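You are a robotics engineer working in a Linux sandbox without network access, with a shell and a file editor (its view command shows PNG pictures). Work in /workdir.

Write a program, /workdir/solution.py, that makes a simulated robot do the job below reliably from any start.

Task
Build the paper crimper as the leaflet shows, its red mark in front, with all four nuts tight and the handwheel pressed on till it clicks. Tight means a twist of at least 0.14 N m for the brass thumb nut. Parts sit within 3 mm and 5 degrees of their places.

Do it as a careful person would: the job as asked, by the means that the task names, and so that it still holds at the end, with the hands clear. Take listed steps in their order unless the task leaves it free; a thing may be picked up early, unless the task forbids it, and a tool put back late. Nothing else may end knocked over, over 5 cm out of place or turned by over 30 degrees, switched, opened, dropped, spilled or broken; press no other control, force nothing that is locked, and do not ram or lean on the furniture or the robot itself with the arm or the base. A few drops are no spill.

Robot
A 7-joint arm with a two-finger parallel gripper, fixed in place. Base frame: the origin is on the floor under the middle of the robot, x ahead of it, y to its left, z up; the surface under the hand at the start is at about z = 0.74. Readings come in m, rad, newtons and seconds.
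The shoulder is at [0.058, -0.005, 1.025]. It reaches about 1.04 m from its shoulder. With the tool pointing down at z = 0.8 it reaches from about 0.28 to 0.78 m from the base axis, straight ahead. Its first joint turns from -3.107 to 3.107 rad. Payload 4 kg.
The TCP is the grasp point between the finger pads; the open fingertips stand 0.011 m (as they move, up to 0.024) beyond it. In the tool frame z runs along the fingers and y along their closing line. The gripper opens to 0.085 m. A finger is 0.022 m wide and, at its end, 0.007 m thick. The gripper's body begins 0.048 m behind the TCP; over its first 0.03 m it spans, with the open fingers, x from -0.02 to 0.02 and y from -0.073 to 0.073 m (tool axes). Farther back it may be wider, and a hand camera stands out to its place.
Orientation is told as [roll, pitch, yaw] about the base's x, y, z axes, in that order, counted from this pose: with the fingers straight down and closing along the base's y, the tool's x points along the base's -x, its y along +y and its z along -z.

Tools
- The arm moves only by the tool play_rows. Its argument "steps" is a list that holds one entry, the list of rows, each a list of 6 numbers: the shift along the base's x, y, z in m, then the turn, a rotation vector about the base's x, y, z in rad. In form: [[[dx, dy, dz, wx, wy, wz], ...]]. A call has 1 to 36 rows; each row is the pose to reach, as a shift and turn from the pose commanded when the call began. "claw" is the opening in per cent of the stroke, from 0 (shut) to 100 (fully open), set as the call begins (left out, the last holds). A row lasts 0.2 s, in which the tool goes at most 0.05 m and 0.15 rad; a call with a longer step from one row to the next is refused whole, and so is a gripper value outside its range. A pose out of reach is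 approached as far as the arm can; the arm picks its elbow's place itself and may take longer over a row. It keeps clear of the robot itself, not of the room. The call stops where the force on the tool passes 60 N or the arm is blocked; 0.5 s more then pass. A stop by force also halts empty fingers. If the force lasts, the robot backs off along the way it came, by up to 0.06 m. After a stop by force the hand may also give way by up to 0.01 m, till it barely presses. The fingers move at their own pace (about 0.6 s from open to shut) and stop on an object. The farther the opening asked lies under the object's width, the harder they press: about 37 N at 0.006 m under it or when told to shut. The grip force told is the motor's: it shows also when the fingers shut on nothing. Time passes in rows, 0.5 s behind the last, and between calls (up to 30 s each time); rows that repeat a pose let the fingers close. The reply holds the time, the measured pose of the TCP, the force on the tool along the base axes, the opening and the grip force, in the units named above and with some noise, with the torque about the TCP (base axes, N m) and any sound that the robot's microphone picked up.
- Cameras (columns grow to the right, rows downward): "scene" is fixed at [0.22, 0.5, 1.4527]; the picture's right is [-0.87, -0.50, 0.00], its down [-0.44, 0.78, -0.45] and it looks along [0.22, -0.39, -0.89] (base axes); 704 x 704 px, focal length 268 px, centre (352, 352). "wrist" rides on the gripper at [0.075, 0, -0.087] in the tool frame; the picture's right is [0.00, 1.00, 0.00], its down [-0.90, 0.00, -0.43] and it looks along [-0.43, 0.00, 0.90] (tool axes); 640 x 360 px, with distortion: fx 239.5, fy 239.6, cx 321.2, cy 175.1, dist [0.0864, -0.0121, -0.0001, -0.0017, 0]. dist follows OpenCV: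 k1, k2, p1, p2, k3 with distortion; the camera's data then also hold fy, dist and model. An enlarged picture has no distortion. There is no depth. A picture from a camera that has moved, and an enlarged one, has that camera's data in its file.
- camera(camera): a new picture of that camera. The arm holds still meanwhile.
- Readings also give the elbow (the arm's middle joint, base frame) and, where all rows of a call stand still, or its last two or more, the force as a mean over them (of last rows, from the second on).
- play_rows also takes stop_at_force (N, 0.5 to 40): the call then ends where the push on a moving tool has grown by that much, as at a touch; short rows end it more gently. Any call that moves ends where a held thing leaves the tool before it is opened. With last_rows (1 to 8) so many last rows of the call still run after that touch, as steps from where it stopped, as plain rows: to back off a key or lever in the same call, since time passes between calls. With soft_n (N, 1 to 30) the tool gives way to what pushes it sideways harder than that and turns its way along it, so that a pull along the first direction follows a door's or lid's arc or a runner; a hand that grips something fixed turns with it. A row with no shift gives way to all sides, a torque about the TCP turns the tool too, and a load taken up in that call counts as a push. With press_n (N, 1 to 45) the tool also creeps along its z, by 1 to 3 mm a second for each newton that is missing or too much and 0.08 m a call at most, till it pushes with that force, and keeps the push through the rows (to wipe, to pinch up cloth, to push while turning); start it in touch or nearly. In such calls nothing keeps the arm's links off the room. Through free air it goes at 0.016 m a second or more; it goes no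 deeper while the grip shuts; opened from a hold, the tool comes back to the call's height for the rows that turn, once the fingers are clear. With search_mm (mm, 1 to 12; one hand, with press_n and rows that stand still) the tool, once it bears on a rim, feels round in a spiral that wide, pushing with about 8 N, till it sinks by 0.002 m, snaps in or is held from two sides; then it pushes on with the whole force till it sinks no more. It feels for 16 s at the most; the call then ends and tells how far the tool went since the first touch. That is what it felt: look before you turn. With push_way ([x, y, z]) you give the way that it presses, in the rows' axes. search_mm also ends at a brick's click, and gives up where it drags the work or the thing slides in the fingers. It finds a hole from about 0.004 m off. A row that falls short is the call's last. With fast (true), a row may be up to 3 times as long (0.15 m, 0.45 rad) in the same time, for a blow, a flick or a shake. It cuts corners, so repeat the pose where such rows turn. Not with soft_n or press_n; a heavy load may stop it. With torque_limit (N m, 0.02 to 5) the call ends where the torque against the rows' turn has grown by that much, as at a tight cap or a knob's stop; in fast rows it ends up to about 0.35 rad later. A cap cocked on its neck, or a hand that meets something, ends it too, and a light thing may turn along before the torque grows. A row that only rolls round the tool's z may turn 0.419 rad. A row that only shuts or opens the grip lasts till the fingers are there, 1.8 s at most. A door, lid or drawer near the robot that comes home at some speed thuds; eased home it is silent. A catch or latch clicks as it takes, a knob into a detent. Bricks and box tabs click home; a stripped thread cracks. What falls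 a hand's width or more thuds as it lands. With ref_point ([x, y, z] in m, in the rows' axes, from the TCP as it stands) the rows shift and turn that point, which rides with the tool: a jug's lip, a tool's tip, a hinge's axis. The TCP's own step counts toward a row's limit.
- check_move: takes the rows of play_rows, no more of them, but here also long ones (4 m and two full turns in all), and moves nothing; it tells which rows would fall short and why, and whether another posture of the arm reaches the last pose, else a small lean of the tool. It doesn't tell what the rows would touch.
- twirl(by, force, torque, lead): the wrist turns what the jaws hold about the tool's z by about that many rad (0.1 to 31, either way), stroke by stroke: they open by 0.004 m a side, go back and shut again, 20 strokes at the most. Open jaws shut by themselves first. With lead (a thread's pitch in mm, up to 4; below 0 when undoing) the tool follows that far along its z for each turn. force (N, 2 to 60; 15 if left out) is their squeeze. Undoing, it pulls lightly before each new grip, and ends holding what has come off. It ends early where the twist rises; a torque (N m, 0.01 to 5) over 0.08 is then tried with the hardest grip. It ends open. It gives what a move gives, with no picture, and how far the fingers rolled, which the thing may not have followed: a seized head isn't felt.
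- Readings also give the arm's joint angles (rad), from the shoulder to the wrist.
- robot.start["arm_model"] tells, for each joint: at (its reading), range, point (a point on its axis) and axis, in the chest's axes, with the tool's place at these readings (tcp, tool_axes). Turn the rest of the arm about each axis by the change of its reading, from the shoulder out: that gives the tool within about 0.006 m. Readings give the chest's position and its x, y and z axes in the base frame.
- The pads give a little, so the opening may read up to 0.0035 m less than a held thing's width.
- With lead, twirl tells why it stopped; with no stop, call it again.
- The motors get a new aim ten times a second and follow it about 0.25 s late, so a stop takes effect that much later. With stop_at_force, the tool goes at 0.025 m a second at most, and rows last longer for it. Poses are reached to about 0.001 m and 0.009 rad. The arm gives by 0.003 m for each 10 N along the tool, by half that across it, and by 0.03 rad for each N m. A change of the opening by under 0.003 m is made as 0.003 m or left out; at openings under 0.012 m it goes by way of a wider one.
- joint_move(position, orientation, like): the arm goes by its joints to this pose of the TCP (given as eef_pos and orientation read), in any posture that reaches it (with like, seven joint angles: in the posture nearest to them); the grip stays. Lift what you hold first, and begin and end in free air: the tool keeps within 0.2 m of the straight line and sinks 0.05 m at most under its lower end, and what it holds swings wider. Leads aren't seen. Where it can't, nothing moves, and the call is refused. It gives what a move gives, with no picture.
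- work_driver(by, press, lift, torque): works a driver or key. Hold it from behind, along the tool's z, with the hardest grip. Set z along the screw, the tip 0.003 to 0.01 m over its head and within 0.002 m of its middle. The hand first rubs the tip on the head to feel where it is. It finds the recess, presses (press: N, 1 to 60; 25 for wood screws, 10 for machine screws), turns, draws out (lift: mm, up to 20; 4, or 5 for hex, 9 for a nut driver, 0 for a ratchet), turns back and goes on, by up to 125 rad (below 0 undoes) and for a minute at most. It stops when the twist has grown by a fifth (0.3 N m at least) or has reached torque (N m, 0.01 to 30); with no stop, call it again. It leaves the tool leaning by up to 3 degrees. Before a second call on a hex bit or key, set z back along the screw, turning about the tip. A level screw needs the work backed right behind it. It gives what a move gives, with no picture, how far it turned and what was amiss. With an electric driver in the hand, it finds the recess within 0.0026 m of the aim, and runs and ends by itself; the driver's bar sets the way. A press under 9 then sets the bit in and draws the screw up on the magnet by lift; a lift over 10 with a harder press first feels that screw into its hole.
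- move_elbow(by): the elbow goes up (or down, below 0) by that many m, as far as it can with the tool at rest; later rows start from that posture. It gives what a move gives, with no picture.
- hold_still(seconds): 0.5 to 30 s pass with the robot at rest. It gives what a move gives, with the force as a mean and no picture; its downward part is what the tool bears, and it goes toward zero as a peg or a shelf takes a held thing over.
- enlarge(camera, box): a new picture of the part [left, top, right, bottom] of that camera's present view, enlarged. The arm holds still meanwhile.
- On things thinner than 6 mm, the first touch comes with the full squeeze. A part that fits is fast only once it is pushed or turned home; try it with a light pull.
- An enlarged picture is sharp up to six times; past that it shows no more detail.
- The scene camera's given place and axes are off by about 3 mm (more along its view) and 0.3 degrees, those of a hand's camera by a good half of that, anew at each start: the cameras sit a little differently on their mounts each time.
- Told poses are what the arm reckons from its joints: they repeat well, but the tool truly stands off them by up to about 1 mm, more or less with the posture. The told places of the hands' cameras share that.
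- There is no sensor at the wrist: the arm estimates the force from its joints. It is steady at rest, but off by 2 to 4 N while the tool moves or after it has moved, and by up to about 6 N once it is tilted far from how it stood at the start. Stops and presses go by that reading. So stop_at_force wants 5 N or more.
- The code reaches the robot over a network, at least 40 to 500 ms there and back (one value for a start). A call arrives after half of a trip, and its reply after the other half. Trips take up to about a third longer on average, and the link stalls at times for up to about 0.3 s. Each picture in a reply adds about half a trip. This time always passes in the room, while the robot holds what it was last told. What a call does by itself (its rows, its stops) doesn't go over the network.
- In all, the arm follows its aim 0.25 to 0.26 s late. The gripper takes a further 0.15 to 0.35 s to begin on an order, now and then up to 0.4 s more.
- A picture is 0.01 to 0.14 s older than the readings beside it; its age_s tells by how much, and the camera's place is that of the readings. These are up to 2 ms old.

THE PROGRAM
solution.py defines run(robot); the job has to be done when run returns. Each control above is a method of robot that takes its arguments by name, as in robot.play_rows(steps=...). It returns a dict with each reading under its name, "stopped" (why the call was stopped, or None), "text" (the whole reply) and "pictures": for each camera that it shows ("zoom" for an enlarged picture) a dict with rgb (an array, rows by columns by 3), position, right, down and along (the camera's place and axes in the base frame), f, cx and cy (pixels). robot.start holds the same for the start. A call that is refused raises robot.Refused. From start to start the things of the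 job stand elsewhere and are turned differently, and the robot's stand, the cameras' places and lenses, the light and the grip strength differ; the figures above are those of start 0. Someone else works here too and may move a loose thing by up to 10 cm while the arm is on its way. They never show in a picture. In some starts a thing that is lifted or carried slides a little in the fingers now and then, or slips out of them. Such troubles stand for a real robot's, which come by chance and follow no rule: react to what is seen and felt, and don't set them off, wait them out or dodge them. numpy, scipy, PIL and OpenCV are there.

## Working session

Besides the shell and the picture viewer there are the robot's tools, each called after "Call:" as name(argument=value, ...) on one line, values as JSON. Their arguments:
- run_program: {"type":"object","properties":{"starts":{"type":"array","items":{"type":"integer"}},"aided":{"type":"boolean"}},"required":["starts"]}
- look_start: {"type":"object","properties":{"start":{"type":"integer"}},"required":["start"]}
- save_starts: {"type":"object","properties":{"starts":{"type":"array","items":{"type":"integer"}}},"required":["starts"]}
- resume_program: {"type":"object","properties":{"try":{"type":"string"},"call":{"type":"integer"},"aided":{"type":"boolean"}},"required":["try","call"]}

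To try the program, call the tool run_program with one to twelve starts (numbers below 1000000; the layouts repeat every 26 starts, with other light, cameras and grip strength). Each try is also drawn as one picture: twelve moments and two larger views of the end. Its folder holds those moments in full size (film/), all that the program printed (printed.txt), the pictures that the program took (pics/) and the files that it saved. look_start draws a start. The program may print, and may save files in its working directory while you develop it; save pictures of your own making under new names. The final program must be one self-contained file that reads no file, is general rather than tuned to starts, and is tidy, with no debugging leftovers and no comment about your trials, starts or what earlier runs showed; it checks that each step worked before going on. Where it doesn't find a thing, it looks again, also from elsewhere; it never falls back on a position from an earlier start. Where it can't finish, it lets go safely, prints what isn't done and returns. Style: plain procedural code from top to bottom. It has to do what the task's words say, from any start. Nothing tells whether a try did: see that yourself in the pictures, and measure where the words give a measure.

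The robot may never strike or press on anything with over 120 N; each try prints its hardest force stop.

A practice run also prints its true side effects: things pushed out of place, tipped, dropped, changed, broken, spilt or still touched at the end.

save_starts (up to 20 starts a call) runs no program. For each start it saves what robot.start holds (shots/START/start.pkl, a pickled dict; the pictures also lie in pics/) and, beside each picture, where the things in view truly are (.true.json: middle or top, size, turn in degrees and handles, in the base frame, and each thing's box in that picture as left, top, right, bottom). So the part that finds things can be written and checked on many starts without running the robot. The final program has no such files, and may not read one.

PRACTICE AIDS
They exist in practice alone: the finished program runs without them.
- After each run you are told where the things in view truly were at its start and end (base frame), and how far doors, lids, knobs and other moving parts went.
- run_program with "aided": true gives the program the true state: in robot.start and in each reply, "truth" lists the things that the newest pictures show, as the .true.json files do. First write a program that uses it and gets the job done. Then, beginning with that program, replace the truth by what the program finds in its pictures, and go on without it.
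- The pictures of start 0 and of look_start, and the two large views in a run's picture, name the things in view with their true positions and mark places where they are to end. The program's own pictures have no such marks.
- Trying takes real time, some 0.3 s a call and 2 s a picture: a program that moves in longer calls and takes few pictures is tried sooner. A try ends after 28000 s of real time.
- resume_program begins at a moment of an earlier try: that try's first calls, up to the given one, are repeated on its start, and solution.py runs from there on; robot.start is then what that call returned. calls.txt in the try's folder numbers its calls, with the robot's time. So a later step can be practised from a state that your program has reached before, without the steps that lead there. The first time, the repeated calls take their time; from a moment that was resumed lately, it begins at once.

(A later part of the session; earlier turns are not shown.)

View /tmp/drops030.png

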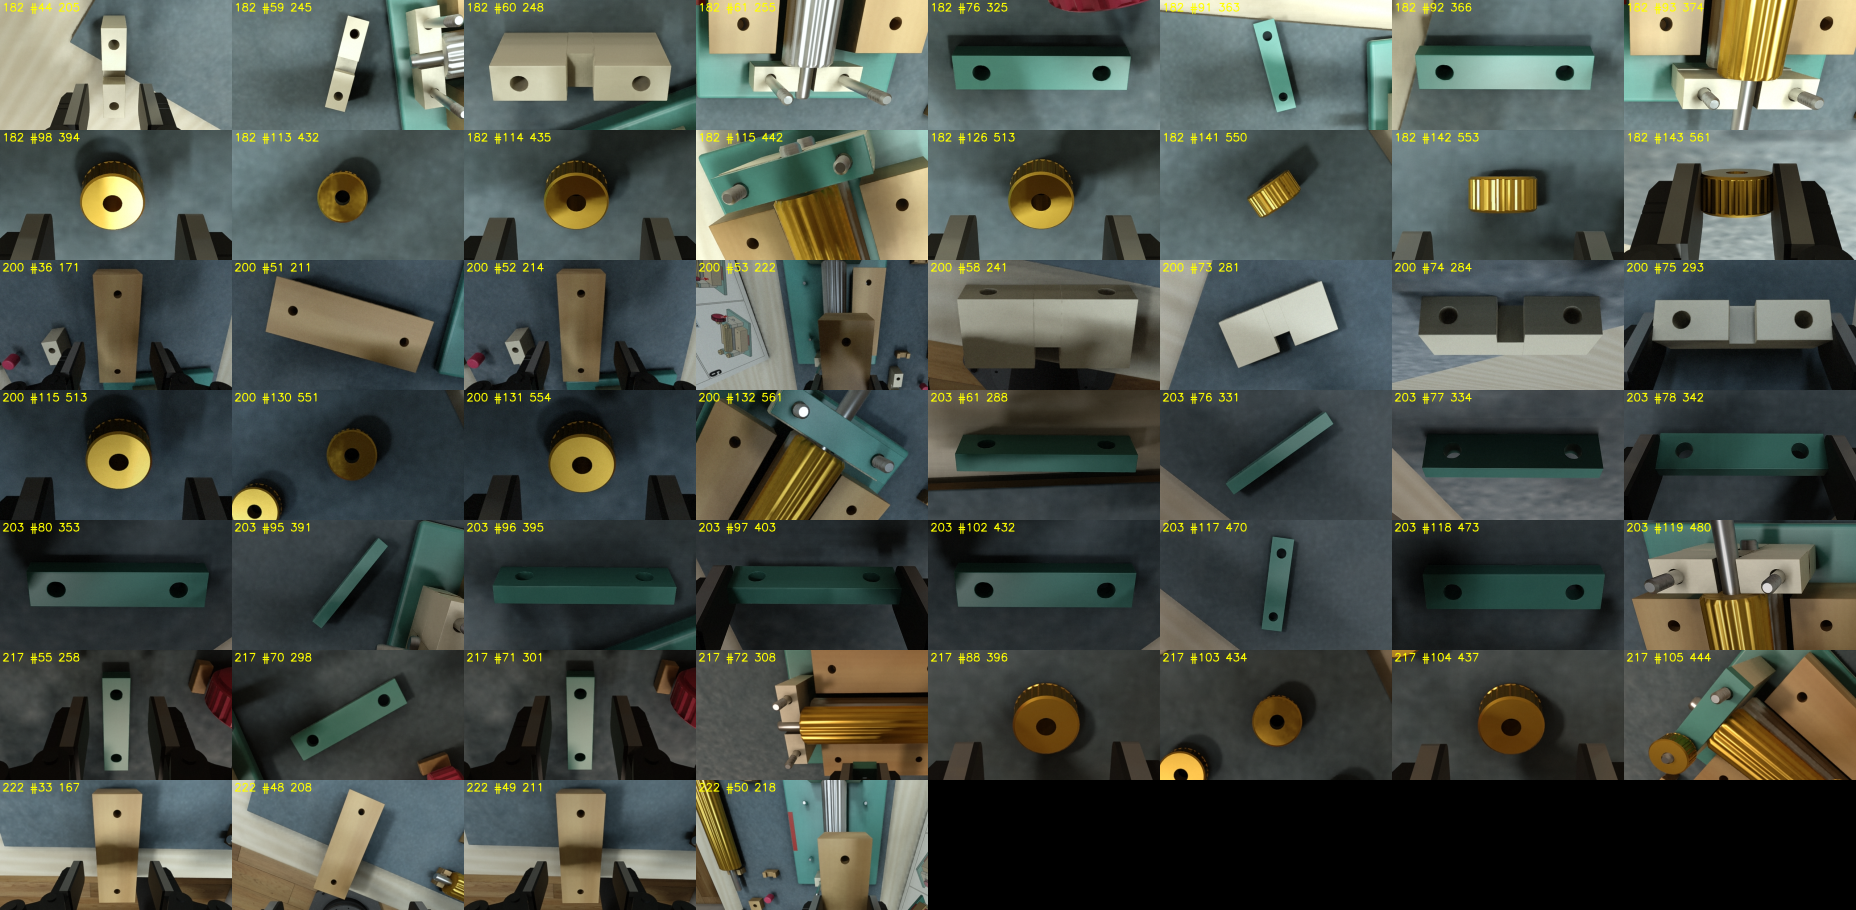

